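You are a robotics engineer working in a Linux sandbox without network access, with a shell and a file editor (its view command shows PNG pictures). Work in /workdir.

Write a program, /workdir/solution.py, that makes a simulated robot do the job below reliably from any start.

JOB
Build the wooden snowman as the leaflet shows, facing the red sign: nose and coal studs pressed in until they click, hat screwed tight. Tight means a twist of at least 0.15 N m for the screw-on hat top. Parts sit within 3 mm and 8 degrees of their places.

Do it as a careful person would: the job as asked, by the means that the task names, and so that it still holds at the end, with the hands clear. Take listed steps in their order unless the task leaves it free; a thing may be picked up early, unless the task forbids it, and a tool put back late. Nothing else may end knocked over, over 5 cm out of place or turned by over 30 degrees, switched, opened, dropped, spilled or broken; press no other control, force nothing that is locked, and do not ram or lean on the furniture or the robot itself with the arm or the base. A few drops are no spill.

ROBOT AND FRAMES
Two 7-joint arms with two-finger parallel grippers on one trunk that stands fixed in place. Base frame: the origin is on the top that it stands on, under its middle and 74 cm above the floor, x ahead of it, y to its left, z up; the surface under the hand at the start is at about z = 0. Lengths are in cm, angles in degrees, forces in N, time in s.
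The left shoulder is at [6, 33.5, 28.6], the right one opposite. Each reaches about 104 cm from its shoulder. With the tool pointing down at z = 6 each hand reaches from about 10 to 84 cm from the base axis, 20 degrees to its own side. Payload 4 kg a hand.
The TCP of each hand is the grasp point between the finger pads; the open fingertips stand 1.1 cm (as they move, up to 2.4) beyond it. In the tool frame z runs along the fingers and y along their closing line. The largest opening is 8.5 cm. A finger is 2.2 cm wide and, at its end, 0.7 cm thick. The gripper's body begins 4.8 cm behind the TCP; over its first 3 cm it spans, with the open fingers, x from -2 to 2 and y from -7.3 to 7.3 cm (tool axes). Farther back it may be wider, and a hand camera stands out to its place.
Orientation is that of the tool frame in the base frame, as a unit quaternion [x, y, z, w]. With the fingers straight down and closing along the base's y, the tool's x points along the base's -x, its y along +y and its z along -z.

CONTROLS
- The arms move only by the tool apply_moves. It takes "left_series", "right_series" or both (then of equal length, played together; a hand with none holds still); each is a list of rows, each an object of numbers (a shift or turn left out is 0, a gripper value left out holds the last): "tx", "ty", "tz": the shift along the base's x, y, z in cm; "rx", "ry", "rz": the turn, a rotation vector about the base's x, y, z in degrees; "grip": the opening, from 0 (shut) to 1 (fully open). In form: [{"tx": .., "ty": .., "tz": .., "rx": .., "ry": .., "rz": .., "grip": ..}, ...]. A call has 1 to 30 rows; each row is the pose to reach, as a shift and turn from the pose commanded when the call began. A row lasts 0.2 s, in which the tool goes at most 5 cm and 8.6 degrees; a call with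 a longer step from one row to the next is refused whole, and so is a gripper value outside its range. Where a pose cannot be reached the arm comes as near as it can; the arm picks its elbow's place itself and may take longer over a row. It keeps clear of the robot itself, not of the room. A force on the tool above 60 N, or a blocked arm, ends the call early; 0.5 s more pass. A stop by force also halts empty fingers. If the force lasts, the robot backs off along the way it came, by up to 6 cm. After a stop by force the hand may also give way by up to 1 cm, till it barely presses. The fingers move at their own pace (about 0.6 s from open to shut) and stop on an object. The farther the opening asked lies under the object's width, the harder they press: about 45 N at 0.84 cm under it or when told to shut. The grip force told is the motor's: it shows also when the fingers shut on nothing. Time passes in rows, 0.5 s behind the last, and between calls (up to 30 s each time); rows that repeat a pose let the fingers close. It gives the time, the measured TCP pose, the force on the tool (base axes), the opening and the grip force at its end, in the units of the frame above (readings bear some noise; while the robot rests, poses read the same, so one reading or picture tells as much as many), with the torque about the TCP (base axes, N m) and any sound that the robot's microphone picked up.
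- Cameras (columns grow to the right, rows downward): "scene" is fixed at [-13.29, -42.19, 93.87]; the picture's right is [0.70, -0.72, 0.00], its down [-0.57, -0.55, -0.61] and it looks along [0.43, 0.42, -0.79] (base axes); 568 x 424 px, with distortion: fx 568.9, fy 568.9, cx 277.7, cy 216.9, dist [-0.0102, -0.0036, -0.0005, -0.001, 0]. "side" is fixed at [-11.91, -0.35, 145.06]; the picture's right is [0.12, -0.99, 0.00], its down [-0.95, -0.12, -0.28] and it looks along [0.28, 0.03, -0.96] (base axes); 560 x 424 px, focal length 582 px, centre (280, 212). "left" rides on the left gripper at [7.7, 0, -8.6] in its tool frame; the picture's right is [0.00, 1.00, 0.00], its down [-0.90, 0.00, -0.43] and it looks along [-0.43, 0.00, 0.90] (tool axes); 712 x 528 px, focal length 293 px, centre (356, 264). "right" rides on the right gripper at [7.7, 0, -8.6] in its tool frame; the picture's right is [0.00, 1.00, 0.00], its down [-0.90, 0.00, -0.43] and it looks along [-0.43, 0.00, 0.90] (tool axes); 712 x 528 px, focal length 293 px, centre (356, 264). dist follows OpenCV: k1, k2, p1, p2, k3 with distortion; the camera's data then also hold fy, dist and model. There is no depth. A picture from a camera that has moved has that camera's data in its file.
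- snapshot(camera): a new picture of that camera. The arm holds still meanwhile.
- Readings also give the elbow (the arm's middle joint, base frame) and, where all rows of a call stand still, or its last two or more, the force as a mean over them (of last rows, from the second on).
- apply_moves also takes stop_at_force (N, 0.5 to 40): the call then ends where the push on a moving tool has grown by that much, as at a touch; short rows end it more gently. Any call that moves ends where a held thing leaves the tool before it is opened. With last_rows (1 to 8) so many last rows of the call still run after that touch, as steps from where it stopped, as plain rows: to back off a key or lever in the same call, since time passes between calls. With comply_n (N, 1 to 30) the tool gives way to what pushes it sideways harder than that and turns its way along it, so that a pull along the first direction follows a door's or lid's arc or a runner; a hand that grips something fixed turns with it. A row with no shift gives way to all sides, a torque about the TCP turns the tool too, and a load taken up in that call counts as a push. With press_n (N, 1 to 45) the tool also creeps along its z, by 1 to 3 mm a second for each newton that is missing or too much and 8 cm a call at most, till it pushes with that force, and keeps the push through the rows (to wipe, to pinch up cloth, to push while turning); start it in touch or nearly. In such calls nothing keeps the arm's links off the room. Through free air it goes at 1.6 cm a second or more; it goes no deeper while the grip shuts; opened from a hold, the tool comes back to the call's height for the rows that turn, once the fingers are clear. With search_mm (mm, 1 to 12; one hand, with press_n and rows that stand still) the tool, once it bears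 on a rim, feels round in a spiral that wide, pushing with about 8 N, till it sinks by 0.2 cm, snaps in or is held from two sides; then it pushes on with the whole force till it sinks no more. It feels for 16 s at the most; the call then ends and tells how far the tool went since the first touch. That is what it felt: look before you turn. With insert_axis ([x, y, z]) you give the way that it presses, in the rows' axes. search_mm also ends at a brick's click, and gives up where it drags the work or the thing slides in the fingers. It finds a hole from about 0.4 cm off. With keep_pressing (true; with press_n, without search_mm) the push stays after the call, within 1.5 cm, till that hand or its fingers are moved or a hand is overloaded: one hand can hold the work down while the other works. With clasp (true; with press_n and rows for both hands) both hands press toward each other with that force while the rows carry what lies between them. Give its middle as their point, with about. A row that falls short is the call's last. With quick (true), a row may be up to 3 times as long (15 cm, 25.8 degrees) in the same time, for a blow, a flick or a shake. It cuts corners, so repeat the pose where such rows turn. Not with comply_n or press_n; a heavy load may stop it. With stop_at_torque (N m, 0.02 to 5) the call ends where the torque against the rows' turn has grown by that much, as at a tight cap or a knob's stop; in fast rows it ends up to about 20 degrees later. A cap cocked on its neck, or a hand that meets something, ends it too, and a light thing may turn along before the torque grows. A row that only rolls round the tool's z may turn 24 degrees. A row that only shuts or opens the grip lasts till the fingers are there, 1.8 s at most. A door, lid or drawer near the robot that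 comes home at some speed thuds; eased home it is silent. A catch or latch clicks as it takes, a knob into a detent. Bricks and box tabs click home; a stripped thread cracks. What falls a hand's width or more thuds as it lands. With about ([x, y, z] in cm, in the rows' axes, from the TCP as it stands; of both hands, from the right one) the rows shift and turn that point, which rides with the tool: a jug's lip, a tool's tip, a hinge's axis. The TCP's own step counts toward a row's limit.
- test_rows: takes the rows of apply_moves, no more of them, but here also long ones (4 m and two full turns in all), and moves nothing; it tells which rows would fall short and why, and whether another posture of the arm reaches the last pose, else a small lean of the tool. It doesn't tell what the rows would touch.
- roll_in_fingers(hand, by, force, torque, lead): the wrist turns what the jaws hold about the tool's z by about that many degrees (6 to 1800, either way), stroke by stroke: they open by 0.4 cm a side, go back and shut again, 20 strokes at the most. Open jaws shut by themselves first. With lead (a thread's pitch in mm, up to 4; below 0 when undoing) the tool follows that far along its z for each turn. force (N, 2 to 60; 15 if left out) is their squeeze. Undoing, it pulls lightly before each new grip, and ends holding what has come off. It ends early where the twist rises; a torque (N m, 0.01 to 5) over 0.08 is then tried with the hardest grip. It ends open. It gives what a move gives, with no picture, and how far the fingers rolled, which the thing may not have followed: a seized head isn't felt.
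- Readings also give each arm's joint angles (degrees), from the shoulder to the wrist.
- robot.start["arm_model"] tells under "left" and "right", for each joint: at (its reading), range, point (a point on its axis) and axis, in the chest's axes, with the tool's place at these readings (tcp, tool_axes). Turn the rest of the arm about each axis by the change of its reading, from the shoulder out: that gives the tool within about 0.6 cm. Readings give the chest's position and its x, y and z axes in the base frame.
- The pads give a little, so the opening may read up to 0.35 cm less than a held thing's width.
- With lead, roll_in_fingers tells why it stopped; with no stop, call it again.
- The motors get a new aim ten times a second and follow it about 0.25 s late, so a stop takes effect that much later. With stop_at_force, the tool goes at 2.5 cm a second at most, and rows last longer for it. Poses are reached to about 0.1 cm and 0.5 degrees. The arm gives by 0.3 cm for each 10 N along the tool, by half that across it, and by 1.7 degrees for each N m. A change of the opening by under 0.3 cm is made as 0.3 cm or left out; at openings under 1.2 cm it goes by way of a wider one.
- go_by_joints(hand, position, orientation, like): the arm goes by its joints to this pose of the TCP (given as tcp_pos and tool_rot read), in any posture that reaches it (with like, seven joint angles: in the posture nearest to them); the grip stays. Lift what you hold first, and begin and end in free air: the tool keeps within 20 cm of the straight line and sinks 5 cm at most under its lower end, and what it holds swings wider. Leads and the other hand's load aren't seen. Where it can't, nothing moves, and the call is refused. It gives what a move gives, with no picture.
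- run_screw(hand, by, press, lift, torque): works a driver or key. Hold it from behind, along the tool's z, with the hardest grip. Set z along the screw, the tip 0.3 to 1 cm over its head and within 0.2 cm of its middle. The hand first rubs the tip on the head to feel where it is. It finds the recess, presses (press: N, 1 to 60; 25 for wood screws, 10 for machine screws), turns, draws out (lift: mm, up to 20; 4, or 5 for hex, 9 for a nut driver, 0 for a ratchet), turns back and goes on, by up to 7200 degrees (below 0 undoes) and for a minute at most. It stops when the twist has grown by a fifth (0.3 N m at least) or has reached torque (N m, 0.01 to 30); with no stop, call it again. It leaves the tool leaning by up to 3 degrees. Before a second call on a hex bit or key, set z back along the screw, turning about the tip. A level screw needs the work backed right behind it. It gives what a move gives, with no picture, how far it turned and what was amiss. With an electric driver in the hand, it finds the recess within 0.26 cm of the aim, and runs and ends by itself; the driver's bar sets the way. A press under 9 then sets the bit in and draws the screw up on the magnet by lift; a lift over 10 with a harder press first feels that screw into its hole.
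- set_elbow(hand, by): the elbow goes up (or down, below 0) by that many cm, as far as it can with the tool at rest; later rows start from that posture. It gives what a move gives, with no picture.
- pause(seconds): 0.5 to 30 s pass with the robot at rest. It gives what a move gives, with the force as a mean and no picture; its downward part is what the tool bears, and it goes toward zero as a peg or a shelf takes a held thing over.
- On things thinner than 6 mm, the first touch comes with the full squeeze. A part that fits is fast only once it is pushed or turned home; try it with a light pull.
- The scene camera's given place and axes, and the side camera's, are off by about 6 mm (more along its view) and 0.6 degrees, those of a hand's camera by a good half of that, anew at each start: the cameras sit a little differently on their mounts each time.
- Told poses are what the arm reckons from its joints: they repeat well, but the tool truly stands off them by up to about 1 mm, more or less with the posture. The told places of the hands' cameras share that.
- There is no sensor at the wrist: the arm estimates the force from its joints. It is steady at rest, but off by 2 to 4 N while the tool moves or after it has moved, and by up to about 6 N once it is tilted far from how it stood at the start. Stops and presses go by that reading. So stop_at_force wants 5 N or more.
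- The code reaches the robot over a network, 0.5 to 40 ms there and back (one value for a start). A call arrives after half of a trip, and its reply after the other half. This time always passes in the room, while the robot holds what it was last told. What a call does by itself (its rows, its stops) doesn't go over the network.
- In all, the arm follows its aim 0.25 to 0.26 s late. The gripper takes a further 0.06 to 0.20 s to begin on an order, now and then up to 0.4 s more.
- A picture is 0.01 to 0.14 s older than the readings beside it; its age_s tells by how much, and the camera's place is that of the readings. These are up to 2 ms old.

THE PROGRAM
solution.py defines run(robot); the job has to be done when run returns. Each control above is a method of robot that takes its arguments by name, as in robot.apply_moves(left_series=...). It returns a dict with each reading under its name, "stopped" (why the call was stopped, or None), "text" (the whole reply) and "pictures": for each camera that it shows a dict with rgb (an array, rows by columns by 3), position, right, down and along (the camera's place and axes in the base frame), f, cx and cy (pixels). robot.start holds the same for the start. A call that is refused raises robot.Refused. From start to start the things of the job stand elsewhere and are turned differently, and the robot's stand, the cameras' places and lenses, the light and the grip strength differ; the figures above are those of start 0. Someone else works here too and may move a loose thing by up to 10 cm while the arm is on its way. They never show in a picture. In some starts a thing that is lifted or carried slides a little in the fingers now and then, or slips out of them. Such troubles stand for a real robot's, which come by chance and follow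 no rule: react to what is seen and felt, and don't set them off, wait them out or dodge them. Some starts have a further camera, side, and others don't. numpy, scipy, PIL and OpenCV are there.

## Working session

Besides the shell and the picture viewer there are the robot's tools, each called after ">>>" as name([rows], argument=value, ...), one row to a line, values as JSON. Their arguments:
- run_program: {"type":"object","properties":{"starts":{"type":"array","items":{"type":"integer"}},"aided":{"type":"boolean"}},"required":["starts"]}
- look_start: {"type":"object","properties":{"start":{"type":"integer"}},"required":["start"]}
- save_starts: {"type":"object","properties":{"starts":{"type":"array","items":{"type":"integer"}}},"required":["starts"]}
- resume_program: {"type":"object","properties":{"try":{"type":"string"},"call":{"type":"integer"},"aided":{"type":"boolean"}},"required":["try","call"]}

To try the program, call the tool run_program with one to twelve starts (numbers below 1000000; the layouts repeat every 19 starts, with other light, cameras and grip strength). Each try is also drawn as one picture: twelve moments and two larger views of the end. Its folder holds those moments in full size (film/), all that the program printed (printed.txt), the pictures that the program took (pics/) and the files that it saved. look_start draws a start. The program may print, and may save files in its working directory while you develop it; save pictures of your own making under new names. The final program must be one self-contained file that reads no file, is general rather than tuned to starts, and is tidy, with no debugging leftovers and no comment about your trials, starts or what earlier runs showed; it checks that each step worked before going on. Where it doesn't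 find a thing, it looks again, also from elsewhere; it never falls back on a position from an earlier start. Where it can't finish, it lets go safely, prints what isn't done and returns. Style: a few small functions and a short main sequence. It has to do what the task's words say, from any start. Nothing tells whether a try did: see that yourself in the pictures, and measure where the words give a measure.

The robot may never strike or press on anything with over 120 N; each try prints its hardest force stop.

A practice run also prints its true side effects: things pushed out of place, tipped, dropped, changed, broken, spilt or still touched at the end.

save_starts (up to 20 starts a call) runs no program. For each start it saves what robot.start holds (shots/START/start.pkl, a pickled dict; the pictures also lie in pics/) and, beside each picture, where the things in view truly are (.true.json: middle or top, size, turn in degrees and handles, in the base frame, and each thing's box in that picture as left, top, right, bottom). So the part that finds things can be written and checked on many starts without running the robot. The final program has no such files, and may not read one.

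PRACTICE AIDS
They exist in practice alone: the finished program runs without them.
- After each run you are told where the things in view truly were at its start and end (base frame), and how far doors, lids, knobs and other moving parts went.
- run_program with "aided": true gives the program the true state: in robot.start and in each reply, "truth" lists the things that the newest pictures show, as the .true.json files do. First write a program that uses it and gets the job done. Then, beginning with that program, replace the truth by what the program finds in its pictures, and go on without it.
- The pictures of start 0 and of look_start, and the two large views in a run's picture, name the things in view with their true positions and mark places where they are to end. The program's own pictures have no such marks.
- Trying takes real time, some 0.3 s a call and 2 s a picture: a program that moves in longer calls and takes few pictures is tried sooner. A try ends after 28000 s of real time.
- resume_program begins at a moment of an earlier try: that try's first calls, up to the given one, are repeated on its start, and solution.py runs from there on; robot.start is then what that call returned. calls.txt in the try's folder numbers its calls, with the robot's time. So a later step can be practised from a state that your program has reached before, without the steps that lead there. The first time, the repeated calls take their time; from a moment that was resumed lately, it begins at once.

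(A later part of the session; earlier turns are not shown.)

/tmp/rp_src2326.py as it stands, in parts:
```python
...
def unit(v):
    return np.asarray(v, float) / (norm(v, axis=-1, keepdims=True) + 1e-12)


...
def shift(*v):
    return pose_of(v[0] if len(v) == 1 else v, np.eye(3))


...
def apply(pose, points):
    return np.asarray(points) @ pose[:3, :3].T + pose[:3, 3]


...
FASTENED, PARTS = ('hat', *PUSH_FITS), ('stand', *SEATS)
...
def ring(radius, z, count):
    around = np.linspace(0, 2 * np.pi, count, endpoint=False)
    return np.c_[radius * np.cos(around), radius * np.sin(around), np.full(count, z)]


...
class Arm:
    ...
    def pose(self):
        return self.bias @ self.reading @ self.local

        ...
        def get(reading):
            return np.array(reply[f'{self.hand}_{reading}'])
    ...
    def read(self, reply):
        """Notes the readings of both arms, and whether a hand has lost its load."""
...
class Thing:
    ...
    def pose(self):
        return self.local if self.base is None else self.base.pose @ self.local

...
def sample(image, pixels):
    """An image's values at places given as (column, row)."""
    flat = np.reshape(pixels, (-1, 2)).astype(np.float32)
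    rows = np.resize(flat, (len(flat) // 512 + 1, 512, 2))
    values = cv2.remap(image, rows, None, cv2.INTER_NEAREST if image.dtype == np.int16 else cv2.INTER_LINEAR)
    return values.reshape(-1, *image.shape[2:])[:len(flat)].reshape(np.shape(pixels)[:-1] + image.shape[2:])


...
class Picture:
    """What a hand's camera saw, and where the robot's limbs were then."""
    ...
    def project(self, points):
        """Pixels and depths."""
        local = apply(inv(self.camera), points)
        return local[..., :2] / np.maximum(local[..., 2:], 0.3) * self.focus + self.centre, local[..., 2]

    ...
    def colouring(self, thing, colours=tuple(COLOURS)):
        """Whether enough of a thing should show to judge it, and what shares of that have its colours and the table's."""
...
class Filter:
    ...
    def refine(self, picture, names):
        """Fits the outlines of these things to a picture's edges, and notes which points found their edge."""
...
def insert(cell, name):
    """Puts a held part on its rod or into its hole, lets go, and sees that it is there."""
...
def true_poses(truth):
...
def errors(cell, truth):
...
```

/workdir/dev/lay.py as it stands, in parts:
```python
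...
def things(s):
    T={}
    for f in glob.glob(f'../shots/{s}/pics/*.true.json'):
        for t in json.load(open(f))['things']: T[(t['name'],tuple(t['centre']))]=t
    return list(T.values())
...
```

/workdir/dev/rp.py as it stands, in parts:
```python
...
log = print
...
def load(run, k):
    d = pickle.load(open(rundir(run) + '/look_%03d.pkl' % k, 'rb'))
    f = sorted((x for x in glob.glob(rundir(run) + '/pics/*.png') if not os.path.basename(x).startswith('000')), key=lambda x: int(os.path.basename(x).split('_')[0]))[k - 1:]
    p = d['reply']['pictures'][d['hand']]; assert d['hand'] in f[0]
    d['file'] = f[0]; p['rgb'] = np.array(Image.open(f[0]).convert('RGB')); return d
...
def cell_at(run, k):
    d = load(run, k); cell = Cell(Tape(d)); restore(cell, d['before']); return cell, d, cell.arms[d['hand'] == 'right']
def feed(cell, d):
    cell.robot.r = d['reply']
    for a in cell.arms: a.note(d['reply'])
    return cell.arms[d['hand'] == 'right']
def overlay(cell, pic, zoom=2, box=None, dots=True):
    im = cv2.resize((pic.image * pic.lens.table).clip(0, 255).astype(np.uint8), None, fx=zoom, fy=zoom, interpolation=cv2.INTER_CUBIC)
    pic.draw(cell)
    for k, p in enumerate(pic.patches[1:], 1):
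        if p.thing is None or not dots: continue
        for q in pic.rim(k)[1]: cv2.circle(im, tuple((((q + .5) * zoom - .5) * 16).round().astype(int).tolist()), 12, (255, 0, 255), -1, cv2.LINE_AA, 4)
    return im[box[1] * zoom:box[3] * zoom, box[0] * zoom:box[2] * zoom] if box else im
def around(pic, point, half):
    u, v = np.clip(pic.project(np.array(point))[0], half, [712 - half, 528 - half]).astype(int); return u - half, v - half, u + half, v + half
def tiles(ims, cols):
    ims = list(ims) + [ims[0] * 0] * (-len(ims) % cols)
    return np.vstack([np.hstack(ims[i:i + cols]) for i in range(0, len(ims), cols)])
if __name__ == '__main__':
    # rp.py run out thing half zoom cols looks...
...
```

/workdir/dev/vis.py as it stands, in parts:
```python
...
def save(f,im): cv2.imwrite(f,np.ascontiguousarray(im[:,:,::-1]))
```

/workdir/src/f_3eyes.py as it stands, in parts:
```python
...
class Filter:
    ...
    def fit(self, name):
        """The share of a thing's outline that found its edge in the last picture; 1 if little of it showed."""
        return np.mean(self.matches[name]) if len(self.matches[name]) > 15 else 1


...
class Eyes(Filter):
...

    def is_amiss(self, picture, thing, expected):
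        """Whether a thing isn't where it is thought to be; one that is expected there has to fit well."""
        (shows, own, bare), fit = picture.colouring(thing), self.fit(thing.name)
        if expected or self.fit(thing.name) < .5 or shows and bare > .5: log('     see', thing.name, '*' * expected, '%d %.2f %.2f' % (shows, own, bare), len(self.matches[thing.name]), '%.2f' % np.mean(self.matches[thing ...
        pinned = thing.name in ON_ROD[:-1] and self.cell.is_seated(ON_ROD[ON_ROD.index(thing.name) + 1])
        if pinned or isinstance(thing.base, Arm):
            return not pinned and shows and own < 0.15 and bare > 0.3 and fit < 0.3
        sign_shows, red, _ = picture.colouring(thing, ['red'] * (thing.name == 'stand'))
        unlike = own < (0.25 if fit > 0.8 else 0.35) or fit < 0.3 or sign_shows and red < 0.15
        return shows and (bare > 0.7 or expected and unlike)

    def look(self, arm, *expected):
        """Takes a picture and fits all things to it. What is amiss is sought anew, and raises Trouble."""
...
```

```bash
cd /workdir/runs/032_start423; sed -n '830,948p' log.txt | grep -v go_by | cut -c1-230
```

```text
>> fetch hat
   plan hat [39.75 36.27  0.  ] [32.27  7.09 18.27] ('left', 1.08, 'h', 1.6, 'tilt 0', 'cam', 'low') 0.5s
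>> take hat
   way to the hat left 1.08 z [-0.  0. -1.] x [ 0.73 -0.68 -0.  ]
[474] 938s apply l [39.76 36.25 11.  ] F [-1.5 -0.6  0.3] w 4.25 [-31  26 -33 122  23  38  25]    
[475] look 79 left hat
     see hat * 1 0.73 0.10 50 0.86
     err hat[ 0.09 -0.1   0.  ]-180
[476] 939s apply l [39.86 36.16  9.99] F [-1.9 -0.8  0.6] w 4.25 [-30  28 -32 122  24  37  24]    
[477] 942s apply l [39.88 36.14  3.  ] F [-0.8  0.4 -0.1] w 4.25 [-21  36 -21 126  33  24  15] {'stop_at_force': 12}   
[478] 943s apply l [39.87 36.14  2.99] F [-0.8 -0.8 -0.7] w 4.25 [-21  36 -21 126  33  23  16]    
[479] 945s apply l [39.87 36.14  2.99] F [-0.8 -0.7 -0.5] w 2.81 [-21  36 -21 126  33  23  16]    
[480] 946s apply l [39.88 36.14  6.48] F [-0.5  0.4 -1.1] w 2.81 [-25  32 -27 125  29  29  20]    
>> insert hat
   way to the place of the hat left 1.07 z [ 0. -0. -1.] x [-0.61 -0.79  0.  ]
   way to look there right 0.48 z [-0.5   0.87 -0.  ] x [-0.  0.  1.]
[490] look 80 right stand
     see stand * 1 0.96 0.00 70 0.84
     err stand[0.09 0.12 0.02]-0 hat*[-0.01 -0.1   0.  ]-179
[491] look 81 left
     err hat*[-0.05 -0.05 -0.01]-180
[492] 968s apply l [32.02  6.76 23.26] F [-1.6  0.4  0.3] w 2.77 [ 10  19 -46 105  16  63  66]    
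[493] look 82 right stand
     see stand * 1 0.97 0.00 65 0.86
     err stand[0.05 0.02 0.02]-0 hat*[-0.12 -0.08 -0.05]-179
[494] look 83 left
     err hat*[-0.01 -0.04 -0.07]-180
[495] 970s apply l [31.98  6.73 22.54] F [-0.7 -0.7 -1. ] w 2.77 [ 11  19 -46 106  16  62  66]    
[496] look 84 right stand
     see stand * 1 0.97 0.00 66 0.85
     err stand[0.04 0.01 0.02]-0 hat*[-0.05 -0.06 -0.09]-179
[497] look 85 left
     err hat*[-0.04 -0.06 -0.11]-180
[498] 972s apply l [32.    6.73 22.06] F [0.  0.4 0.3] w 2.77 [ 11  20 -45 106  16  61  65]    
[499] 972s apply l [32.03  6.74 21.75] F [-0.9  1.7  2. ] w 2.77 [ 11  20 -45 106  17  60  65] {'stop_at_force': 8}  stopped in row 2 (left hand): the force on the tool changed by as much as was asked; the c 
[500] look 86 right
     err hat*[ 0.   -0.03 -0.06]-178
   offset [0.01 0.   1.14] 0.7
>> hold_stand
   way to hold the stand right -0.27 z [-0.25  0.7  -0.67] x [-0.22  0.63  0.74]
[501] 974s apply r [40.24 -6.67 17.36] F [ 0.9 -1.3  1.5] w 0.0 [-12  67 -18  93 -52  89 154]    
[504] 981s apply r [37.09  1.87  4.58] F [-0.3 -0.5  0.5] w 0.0 [ -8  60 -40 113 -38  23 130] {'stop_at_force': 8}   
[505] 982s apply r [37.1   1.85  4.2 ] F [-0.5 -5.5 24.1] w 0.0 [ -9  61 -41 113 -38  23 131] {'press_n': 25}   
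[506] 1015s roll_ l [32.06  6.75 21.68] F [ 0.   0.1 -0.4] w 4.18 [  5  23 -55 107  22  62  59] {'by': 360} {'fingers rolled': 360.0, 'strokes': 4}  
[507] 1016s apply l [32.13  6.98 23.91] F [-1.2  0.3 -1.7] w 4.18 [  3  21 -57 104  20  65  62]    
[508] 1017s apply r [37.07  1.84  5.18] F [-0.1  0.7 -0.3] w 0.0 [ -8  59 -41 113 -38  23 129]    
[509] 1018s apply r [38.13 -0.95  7.34] F [ 0.1 -0.7  0.2] w 0.0 [-12  55 -39 113 -36  29 127]    
>> screw_tight hat
   way to the hat left 1.12 z [ 0.  0. -1.] x [ 0.7  -0.72 -0.  ]
>> hold_stand
   way to hold the stand right -0.19 z [-0.29  0.82 -0.5 ] x [-0.16  0.47  0.87]
[525] 1054s apply r [31.46 -0.65  4.37] F [ 0.7 -1.1  1.5] w 0.0 [  8  58  -5 123  99 -56   0] {'stop_at_force': 8}   
[526] 1055s apply r [31.48 -0.68  4.05] F [-0.1 -5.8 25.3] w 0.0 [  7  59  -5 123  99 -57   1] {'press_n': 25}   
[527] look 87 left hat
     refit hat 0.38
     see stand * 1 0.97 0.00 125 0.99
     see hat * 1 0.71 0.05 43 0.88
     err tree[-2.47  4.71  2.35]-106 hat[-0.08  0.09 -0.47]-180
[528] 1056s apply l [32.04  6.79 25.42] F [-0.4 -0.2  0.2] w 4.18 [  9  17 -46 102  13  66 -14]    
[529] 1058s apply l [32.04  6.8  21.24] F [-1.5  0.5  1. ] w 4.18 [ 12  20 -44 107  16  59 -17] {'stop_at_force': 12}   
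[530] 1059s apply l [32.13  6.8  21.22] F [-1.   0.   1.1] w 4.18 [ 11  20 -44 107  16  59 -16]    
[531] 1095s roll_ l [32.15  6.67 20.95] F [-1.   0.1  0.6] w 0.0 [  9  22 -48 107  19  60  30] {'by': 900} {'heard': 'thud', 'fingers rolled': 410.0, 'strokes': 3} the grip shut on nothing 
[532] 1097s roll_ l [32.16  6.67 20.95] F [-0.7 -0.2  0.7] w 0.0 [  9  22 -48 107  19  60  30] {'by': 900} {'fingers rolled': 0.0, 'strokes': 0} the jaws are shut, and hold nothing 
[533] 1099s roll_ l [32.16  6.67 20.95] F [-0.9 -0.1  0.6] w 0.0 [  9  22 -48 107  19  60  30] {'by': 900} {'fingers rolled': 0.0, 'strokes': 0} the jaws are shut, and hold nothing 
[534] 1101s roll_ l [32.16  6.67 20.95] F [-1.   0.   0.5] w 0.0 [  9  22 -48 107  19  60  30] {'by': 900} {'fingers rolled': 0.0, 'strokes': 0} the jaws are shut, and hold nothing 
[535] 1103s apply l [32.15  6.68 20.98] F [-1.   0.5  0.4] w 4.25 [  9  22 -48 107  19  60  30]    
[536] 1104s apply l [32.03  6.82 26.49] F [-2.  -0.9 -0.6] w 4.25 [  6  18 -50 100  14  69  35]    
[537] 1105s apply r [31.47 -0.62  5.05] F [ 0.5 -0.2  1.4] w 0.0 [  8  57  -5 123  99 -56  -1]    
[538] 1107s apply r [32.8  -3.97  6.36] F [ 0.4 -0.1  0.4] w 0.0 [  4  54  -2 122 106 -59  -4]    
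   way to look there right 0.57 z [ 0.71  0.   -0.71] x [-0.71  0.   -0.71]
[550] look 88 right hat
     refit hat 0.38
     see stand * 1 1.00 0.00 79 0.90
     see tree  1 0.04 0.89 36 0.03
     see hat * 1 0.06 0.00 40 0.38
   locate hat 2.6 3.1 -1.0
   locate tree 1.5 3.0 2.9
     err hat[-0.24  0.17  0.17]4 tree[-1.83  1.41  1.79]-67
!! screw_tight not where it should be: tree, hat
>> fetch hat
```

```bash
cd /workdir/dev; export OMP_NUM_THREADS=1; cat > t50.py <<'E'
import rp
from rp import *
rp.log=lambda *a:None
# t50.py run out thing half zoom cols gain looks : raw crops, brightened
run,out,name,half,zoom,cols,gain=sys.argv[1:8]; ims=[]
for k in map(int,sys.argv[8:]):
    cell,d,arm=cell_at(run,k); pic=Picture(cell,arm,cell.eyes.lenses[arm])
    at=[t['centre'] for n,_,t in true_poses(d['reply']['truth']) if n==name]
    at=at[0] if at else cell.things[name].pose[:3,3]
    b=around(pic,at,int(half)); im=d['reply']['pictures'][d['hand']]['rgb'][b[1]:b[3],b[0]:b[2]]
    im=cv2.resize((im*float(gain)).clip(0,255).astype(np.uint8),None,fx=int(zoom),fy=int(zoom),interpolation=cv2.INTER_CUBIC); cv2.putText(im,str(k),(4,18),0,.6,(255,255,0),2); ims.append(im)
vis.save(out,tiles(ims,int(cols)))
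E
sed -n '689,830p' ../runs/032_start423/log.txt | grep -E 'look|err|>>' | cut -c1-150; sed -n '948,1100p' ../runs/032_start423/log.txt | grep -E 'look [0-9]|err|>>' | cut -c1-150; python t50.py 032:423 /tmp/a.png hat 45 3 4 2 66 75 76 77 78 79 89 90 91 92 93 94
```

```text
>> fetch hat
>> set_aside hat
>> take hat
[430] look 75 left hat
     err stand[0.26 0.18 0.02]0 hat[ 0.15 -0.   -0.15]6
>> put_down hat
   way to look there left 0.93 z [ 0.  0. -1.] x [-0.97 -0.26 -0.  ]
[447] look 76 left hat
     err hat[ 0.08 -0.05 -0.04]7
>> fetch hat
>> set_aside hat
>> take hat
[451] look 77 left hat
     err hat[-0.1  -0.08 -0.1 ]9
>> put_down hat
   way to look there left 0.97 z [ 0.26  0.   -0.97] x [-0.97  0.   -0.26]
[471] look 78 left hat
     err hat[-0.05 -0.03  0.  ]-180
>> fetch hat
>> fetch hat
>> set_aside hat
>> take hat
[556] look 89 right hat
     err hat[-0.12  0.16  0.17]1 tree[-1.39  2.38  1.79]-65
>> put_down hat
[573] look 90 right hat
     err hat[0.06 0.06 0.06]-0 tree[-1.39  2.38  1.8 ]-65
>> fetch hat
>> set_aside hat
>> take hat
[577] look 91 right hat
     err hat[0.18 0.05 0.06]-2 tree[-1.42  2.37  1.82]-65
>> put_down hat
[599] look 92 right hat
     err hat[-0.04 -0.05  0.01]0 tree[-1.41  2.38  1.8 ]-65
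>> fetch hat
>> take hat
[603] look 93 right hat
     err hat[-0.05  0.    0.01]0 tree[-1.4   2.39  1.8 ]-65
>> insert hat
```

View /tmp/a.png

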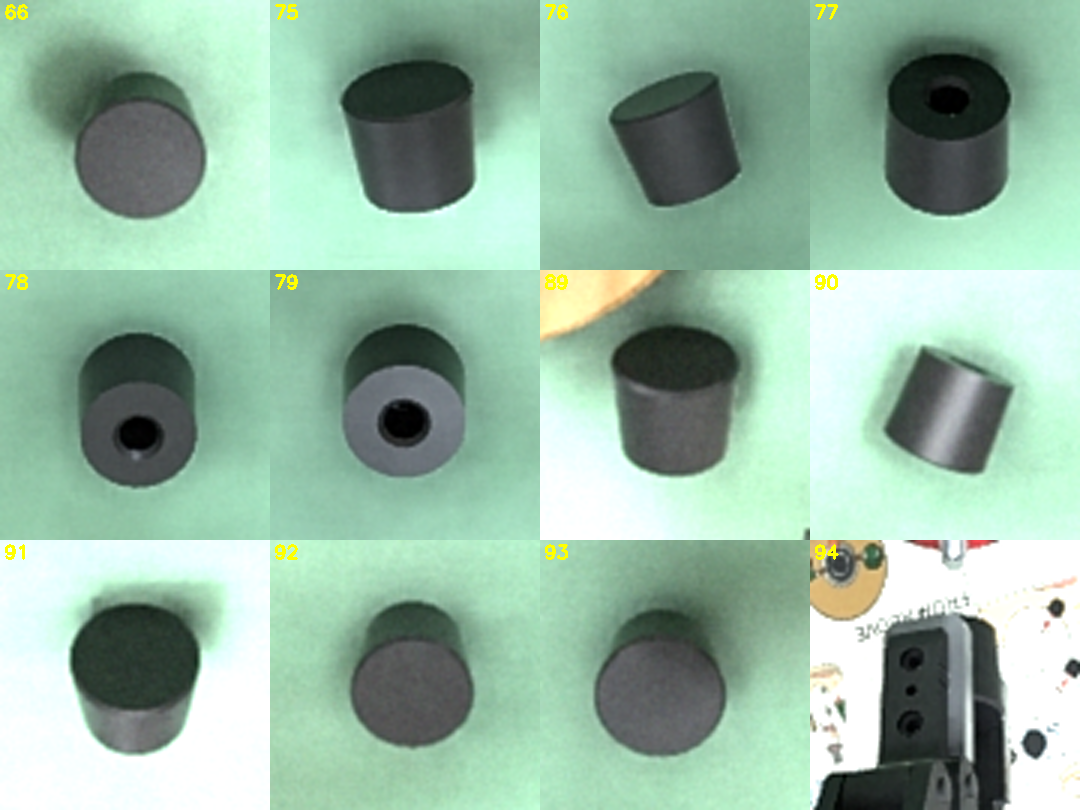

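```bash
cd /workdir/dev; export OMP_NUM_THREADS=1; cat > t51.py <<'E'
import rp
from rp import *
rp.log=lambda *a:None
run=sys.argv[1]; ims=[]
for k in map(int,sys.argv[2:]):
    cell,d,arm=cell_at(run,k); pic=Picture(cell,arm,cell.eyes.lenses[arm]); hat=cell.things['hat']
    b=around(pic,apply(hat.pose,1.2*Z),50); pre=overlay(cell,pic,4,b).copy()
    cell.eyes.refine(pic,('board',*PARTS))
    print(k,arm.hand,pic.colouring(hat),len(cell.eyes.matches['hat']),np.mean(cell.eyes.matches['hat'] or [0]),errors(cell,d['reply']['truth']).get('hat'))
    ims.append(np.vstack([pre,overlay(cell,pic,4,b)]))
vis.save('/tmp/a.png',np.hstack(ims))
E
python t51.py 032:423 67 68 69
```

```text
67 left (np.False_, np.float64(0.2580717260984495), np.float64(0.0024992380371911555)) 13 0.38461538461538464 (array([-0.21,  0.09, -0.63]), np.float64(0.6562328693405669))
68 right (np.True_, np.float64(0.8906933889423277), np.float64(0.015760917738493963)) 37 0.9459459459459459 (array([-0.44,  0.08, -0.59]), np.float64(3.5512739204670467))
69 left (np.False_, np.float64(0.33667557932074754), np.float64(0.004679144385022434)) 15 0.2 (array([-0.41,  0.05, -0.54]), np.float64(-3.5053789700335627))
```

View /tmp/a.png

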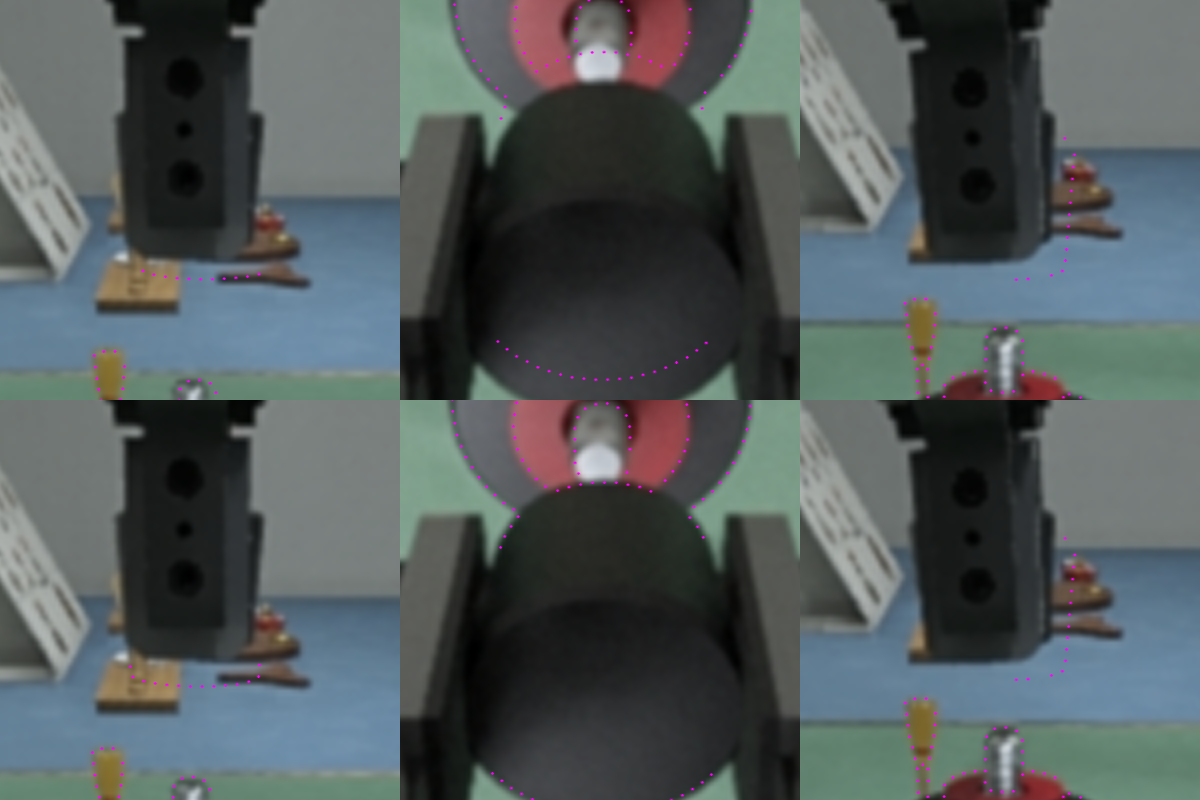

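```bash
cd /workdir/dev; export OMP_NUM_THREADS=1; cp -r ../src /tmp/src_032; cat > t52.py <<'E'
import rp
from rp import *
# t52.py run thing first last : sequential replay with the recorded operations
def apply_ops(cell,ops):
    nodes={**{a.hand:a for a in cell.arms},**cell.eyes.kit}
    for f,a,k in ops:
        getattr(cell.eyes,f)(*[nodes[x[1]] if isinstance(x,tuple) and x[:1]==('node',) else x for x in a],**k)
def replay(run,name,a,b,show=True):
    cell,d,arm=cell_at(run,a); out=[]
    for k in range(a,b+1):
        d=load(run,k); arm=feed(cell,d)
        if k>a: apply_ops(cell,d['ops'])
        try: cell.eyes.look(arm,*d['expected']); t=''
        except Trouble as e: t=str(e)
        E=errors(cell,d['reply'].get('truth',[])); e=E.get(name)
        if e: out.append((e[0]-E.get('stand',[0*Z])[0],e[1],t))
        if show: print(k,arm.hand,len(cell.eyes.matches[name]),'%.2f'%np.mean(cell.eyes.matches[name] or [0]),e and out[-1])
    return out
if __name__=='__main__':
    rp.log=lambda *a:None
    replay(sys.argv[1],sys.argv[2],int(sys.argv[3]),int(sys.argv[4]))
E
python - <<'E'
import sys; sys.path.insert(0,'/workdir/dev'); from sub import sub
sub('f_3eyes.py',"len(self.matches[name]) > 15 else 1","len(self.matches[name]) > 9 else 1")
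E
python t52.py 032:423 hat 67 73
cat > t53.py <<'E'
import rp,re
from rp import *
rp.log=lambda *a:None
for run in sys.argv[1:]:
  for r in sorted(glob.glob('/workdir/runs/'+run+'*')):
    if not os.path.exists(r+'/log.txt'): continue
    for m in re.finditer(r'look (\d+) (left|right) hat\n',open(r+'/log.txt').read()):
        k=int(m[1])
        try: cell,d,arm=cell_at(r,k)
        except Exception as e: continue
        hat=cell.things.get('hat')
        if not hat or hat.base: continue
        pic=Picture(cell,arm,cell.eyes.lenses[arm]); cell.eyes.refine(pic,('board',*PARTS))
        f=unit(pic.eye-apply(hat.pose,1.2*Z))@hat.pose[:3,2]; end=hat.pose@shift(0,0,2.4*(f>0))
        g=[sample(pic.image[...,1],pic.project(apply(end,ring(r_,0,12)))[0]) for r_ in (.2,.9)]
        h=sample(pic.like['hole'],pic.project(apply(end,ring(.2,0,12)))[0]).mean()/255
        e=errors(cell,d['reply'].get('truth',[])).get('hat')
        print(r[-12:],k,'face %.2f in %.3f out %.3f ratio %.2f hole %.2f'%(f,np.median(g[0]),np.median(g[1]),np.median(g[0])/np.median(g[1]),h),e and '%.0f'%e[1])
E
python t53.py 032 029 028
```

```text
67 left 13 0.31 (array([-0.15,  0.07, -0.65]), np.float64(1.3799916771243197), '')
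68 right 37 0.97 (array([-0.38,  0.06, -0.58]), np.float64(6.25334418208167), '')
69 left 9 0.33 (array([-0.21,  0.04, -0.51]), np.float64(-1.36087082782361), '')
70 right 36 1.00 (array([-0.23,  0.03, -0.36]), np.float64(-1.6001406960901114), '')
71 left 7 0.57 (array([-0.32,  0.07, -0.3 ]), np.float64(-4.671004221204578), '')
72 right 37 0.97 (array([-0.29,  0.09, -0.4 ]), np.float64(-4.908505396676149), '')
73 left 7 0.00 (array([-0.24,  0.05, -0.24]), np.float64(-4.343250290368934), '')
032_start414 69 face 0.93 in 0.479 out 0.473 ratio 1.01 hole 0.00 0
032_start419 61 face 0.92 in 0.290 out 0.280 ratio 1.03 hole 0.00 0
032_start420 61 face 0.93 in 0.589 out 0.587 ratio 1.00 hole 0.00 0
032_start421 65 face 0.92 in 0.347 out 0.341 ratio 1.02 hole 0.00 0
032_start422 62 face 0.92 in 0.458 out 0.477 ratio 0.96 hole 0.00 0
032_start423 66 face 0.93 in 0.332 out 0.322 ratio 1.03 hole 0.00 0
032_start423 75 face -0.45 in 0.175 out 0.169 ratio 1.04 hole 0.44 6
032_start423 76 face -0.28 in 0.277 out 0.295 ratio 0.94 hole 0.03 7
032_start423 77 face 0.72 in 0.004 out 0.117 ratio 0.03 hole 1.00 9
032_start423 78 face 0.90 in 0.008 out 0.287 ratio 0.03 hole 1.00 -180
032_start423 79 face 0.92 in 0.006 out 0.432 ratio 0.01 hole 1.00 -180
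032_start423 89 face 0.57 in 0.143 out 0.137 ratio 1.04 hole 0.94 1
032_start423 90 face -0.15 in 0.351 out 0.470 ratio 0.75 hole 0.54 -0
032_start423 91 face 0.89 in 0.178 out 0.179 ratio 1.00 hole 0.00 -2
032_start423 92 face 0.90 in 0.321 out 0.315 ratio 1.02 hole 0.00 0
032_start423 93 face 0.93 in 0.340 out 0.349 ratio 0.97 hole 0.00 0
032_start424 74 face 0.92 in 0.456 out 0.433 ratio 1.05 hole 0.00 0
032_start425 78 face 0.93 in 0.352 out 0.338 ratio 1.04 hole 0.00 0
032_start426 71 face 0.92 in 0.705 out 0.693 ratio 1.02 hole 0.00 0
032_start427 67 face 0.92 in 0.299 out 0.273 ratio 1.10 hole 0.00 0
032_start428 66 face 0.92 in 0.357 out 0.343 ratio 1.04 hole 0.00 0
032_start429 62 face 0.93 in 0.440 out 0.439 ratio 1.00 hole 0.00 0
029_start400 61 face 0.92 in 0.462 out 0.454 ratio 1.02 hole 0.00 0
029_start402 71 face 0.92 in 0.301 out 0.289 ratio 1.04 hole 0.00 0
029_start404 63 face 0.92 in 0.398 out 0.412 ratio 0.97 hole 0.00 0
029_start407 76 face 0.92 in 0.609 out 0.615 ratio 0.99 hole 0.00 0
029_start409 62 face 0.92 in 0.225 out 0.253 ratio 0.89 hole 0.05 0
029_start412 63 face 0.92 in 0.267 out 0.273 ratio 0.98 hole 0.00 0
029_start413 69 face 0.93 in 0.615 out 0.615 ratio 1.00 hole 0.00 0
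029_start414 69 face 0.92 in 0.327 out 0.329 ratio 0.99 hole 0.00 0
029_start415 61 face 0.93 in 0.257 out 0.268 ratio 0.96 hole 0.01 0
029_start416 65 face 0.92 in 0.288 out 0.282 ratio 1.02 hole 0.00 0
029_start417 74 face 0.92 in 0.366 out 0.358 ratio 1.02 hole 0.00 0
029_start418 11 face 0.92 in 0.496 out 0.481 ratio 1.03 hole 0.00 0
029_start418 12 face 0.89 in 0.275 out 0.279 ratio 0.99 hole 0.00 0
029_start418 70 face 0.92 in 0.520 out 0.517 ratio 1.00 hole 0.00 0
```

```bash
cd /workdir/dev; python - <<'E'
import sys; sys.path.insert(0,'/workdir/dev'); from sub import sub
sub('f_3eyes.py',"len(self.matches[name]) > 9 else 1","len(self.matches[name]) > 15 else 1")
E
cd /workdir/runs/032_start421; n=$(grep -n '>> insert stud1' log.txt | head -1 | cut -d: -f1); sed -n "$n,+150p" log.txt | grep -v go_by | cut -c1-210
```

```text
>> insert stud1
   way to the place of the stud right 0.75 z [-0.28  0.65 -0.71] x [-0.92 -0.4  -0.01]
   way to look there left 0.47 z [ 0.25 -0.93 -0.26] x [ 0.07 -0.25  0.97]
[411] look 76 left big
     refit head 0.32
     see stand * 1 0.96 0.00 161 0.86
     see head  1 0.85 0.00 63 0.32
     see big * 1 0.82 0.00 63 0.95
     err big[-0.06  0.01  0.  ]0 stud1*[-0.12 -0.   -0.01]0
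[412] look 77 right
     err stud1*[-0.1  -0.08  0.01]1
[413] 967s apply r [26.66 10.12  5.76] F [ 1.9 -3.1 -0.9] w 1.36 [  37   46   -1  120  -88   43 -111]    
[414] look 78 left big
     refit head 0.38
     see stand * 1 0.96 0.00 152 0.89
     see head  1 0.86 0.00 63 0.37
     see big * 1 0.82 0.00 63 0.94
     err big[-0.05  0.01  0.  ]0 stud1*[-0.01 -0.09 -0.01]-1
[415] look 79 right
     err stud1*[-0.1  -0.08  0.01]-1
[416] 969s apply r [27.33 10.38  5.79] F [ 0.7 -2.6 -3.1] w 1.36 [  37   46   -1  119  -86   43 -113]    
[417] look 80 left big
     refit head 0.43
     see stand * 1 0.96 0.00 147 0.89
     see head  1 0.86 0.00 63 0.43
     see big * 1 0.82 0.00 63 0.94
     err big[-0.05  0.01  0.  ]1 stud1*[-0.03 -0.11  0.03]-1
[418] look 81 right
     err stud1*[-0.   -0.1   0.03]-1
[419] 971s apply r [27.76 10.58  5.8 ] F [ 1.8 -1.9 -0.4] w 1.36 [  36   46   -1  117  -84   44 -114]    
>> hold_stand
   way to hold the stand left 0.87 z [-0.12 -0.32 -0.94] x [ 0.34  0.88 -0.34]
[420] 973s apply l [24.5  28.05  6.42] F [-1.3  3.1 -0.9] w 0.0 [ -54   71   15  135  -53   69 -150]    
[426] 984s apply l [32.   13.91 22.91] F [-0.7  0.4  0.4] w 0.0 [ 16   8  -2 118 -23  58 -73] {'stop_at_force': 8}   
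[427] 986s apply l [31.97 13.94 22.38] F [-6.3  2.6 31.1] w 0.0 [ 16   8  -2 119 -23  57 -72] {'press_n': 38}   
[428] 987s apply r [28.28 10.73  5.84] F [ 2.3 -1.6  2. ] w 1.36 [  36   47    0  116  -82   45 -117] {'stop_at_force': 8}  stopped in row 2 (right hand): the force on the tool changed by as much as was asked; 
[429] 1004s apply r [29.29 11.12  5.87] F [ -1.8  -9.2 -10.6] w 1.36 [  34   49    0  112  -78   49 -120] {'press_n': 9, 'search_mm': 3.5} {'the right tool went since the first touch': [0.41, 0.05, 0.0]}  
   offset [ 0.    0.02 -0.25] 2.9
[430] 1005s apply r [29.39 11.39  6.25] F [-0.1 -8.4 -6.5] w 2.24 [  34   49   -1  112  -78   49 -121]    
[431] 1007s apply r [26.  10.   6.2] F [2.8 0.7 0.7] w 2.16 [  34   47   -3  119  -84   46 -112]    
[432] 1008s apply l [31.98 13.98 22.79] F [ 0.2  0.5 -0.6] w 0.0 [ 16   8  -2 118 -23  58 -73]    
[433] 1009s apply l [32.43 15.19 26.63] F [ 0.  -0.6 -0.8] w 0.0 [ 14   5   0 113 -21  66 -74]    
[434] look 82 right stud1
     refit stud1 0.00
     see stand * 0 0.93 0.00 63 0.94
     see stud1 * 1 0.29 0.00 28 0.21
   locate stud1 1.3 1.3 0.9 -0.4
[435] 1012s apply r [26.   10.    6.17] F [2.8 0.5 0.7] w 0.0 [  34   47   -3  119  -84   46 -112]    
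!! insert not where it should be: stud1
>> search stud1
   way to look there left 0.64 z [-0.22 -0.13 -0.97] x [-0.84 -0.48  0.26]
[445] look 83 left
   way to look there left 0.8 z [ 0.25  0.43 -0.87] x [-0.43 -0.75 -0.5 ]
[452] look 84 left
   locate stud1 1.2 1.1 1.1 -1.1
!! search the stud is not in sight
>> search stud1
>> survey
   way to look there left 0.99 z [ 0.  0. -1.] x [-1.  0. -0.]
[459] look 85 left
   way to look there left 1.03 z [ 0. -0. -1.] x [-0.97  0.26 -0.  ]
[462] look 86 left
   way to look there left 0.88 z [ 0. -0. -1.] x [-0.87  0.5  -0.  ]
[465] look 87 left
   way to look there right 0.95 z [ 0.  0. -1.] x [-0.97 -0.26 -0.  ]
[472] look 88 right
   way to look there right 0.82 z [-0.13 -0.22 -0.97] x [-0.48 -0.84  0.26]
[477] look 89 right
   way to look there right 0.91 z [ 0.    0.26 -0.97] x [0.   0.97 0.26]
[480] look 90 right
   locate stud1 1.6 1.4 1.3 -1.5
!! search the stud is not in sight
>> search stud1
   way to look there right 0.16 z [ 0.    0.26 -0.97] x [0.   0.97 0.26]
[483] look 91 right
   way to look there right 0.95 z [ 0.5   0.5  -0.71] x [0.5  0.5  0.71]
[488] look 92 right
   locate stud1 1.5 1.1 0.9 -0.0
>> fetch stud1
   plan stud1 [ 37.7  -24.79   0.54] [30.47 13.13  4.47] None 0.0s
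   plan stud1 [ 29.27 -22.48   0.69] [30.47 13.13  4.47] None 0.2s
>> set_aside stud1
   plan stud1 [25.76 -6.83  0.75] [30.47 13.13  4.47] ('right', 0.55, 'h', 2.3, 'tilt 90', 'cam', 'low') 0.4s
   plan stud1 [ 29.27 -22.48   0.69] [25.76 -6.83  0.75] ('left', 0.59, 'h', 2.3, 'tilt 91', 'cam', 'high') 0.3s
>> take stud1
   way to the stud left 0.59 z [ 0.  0. -1.] x [-0.23 -0.97 -0.  ]
```

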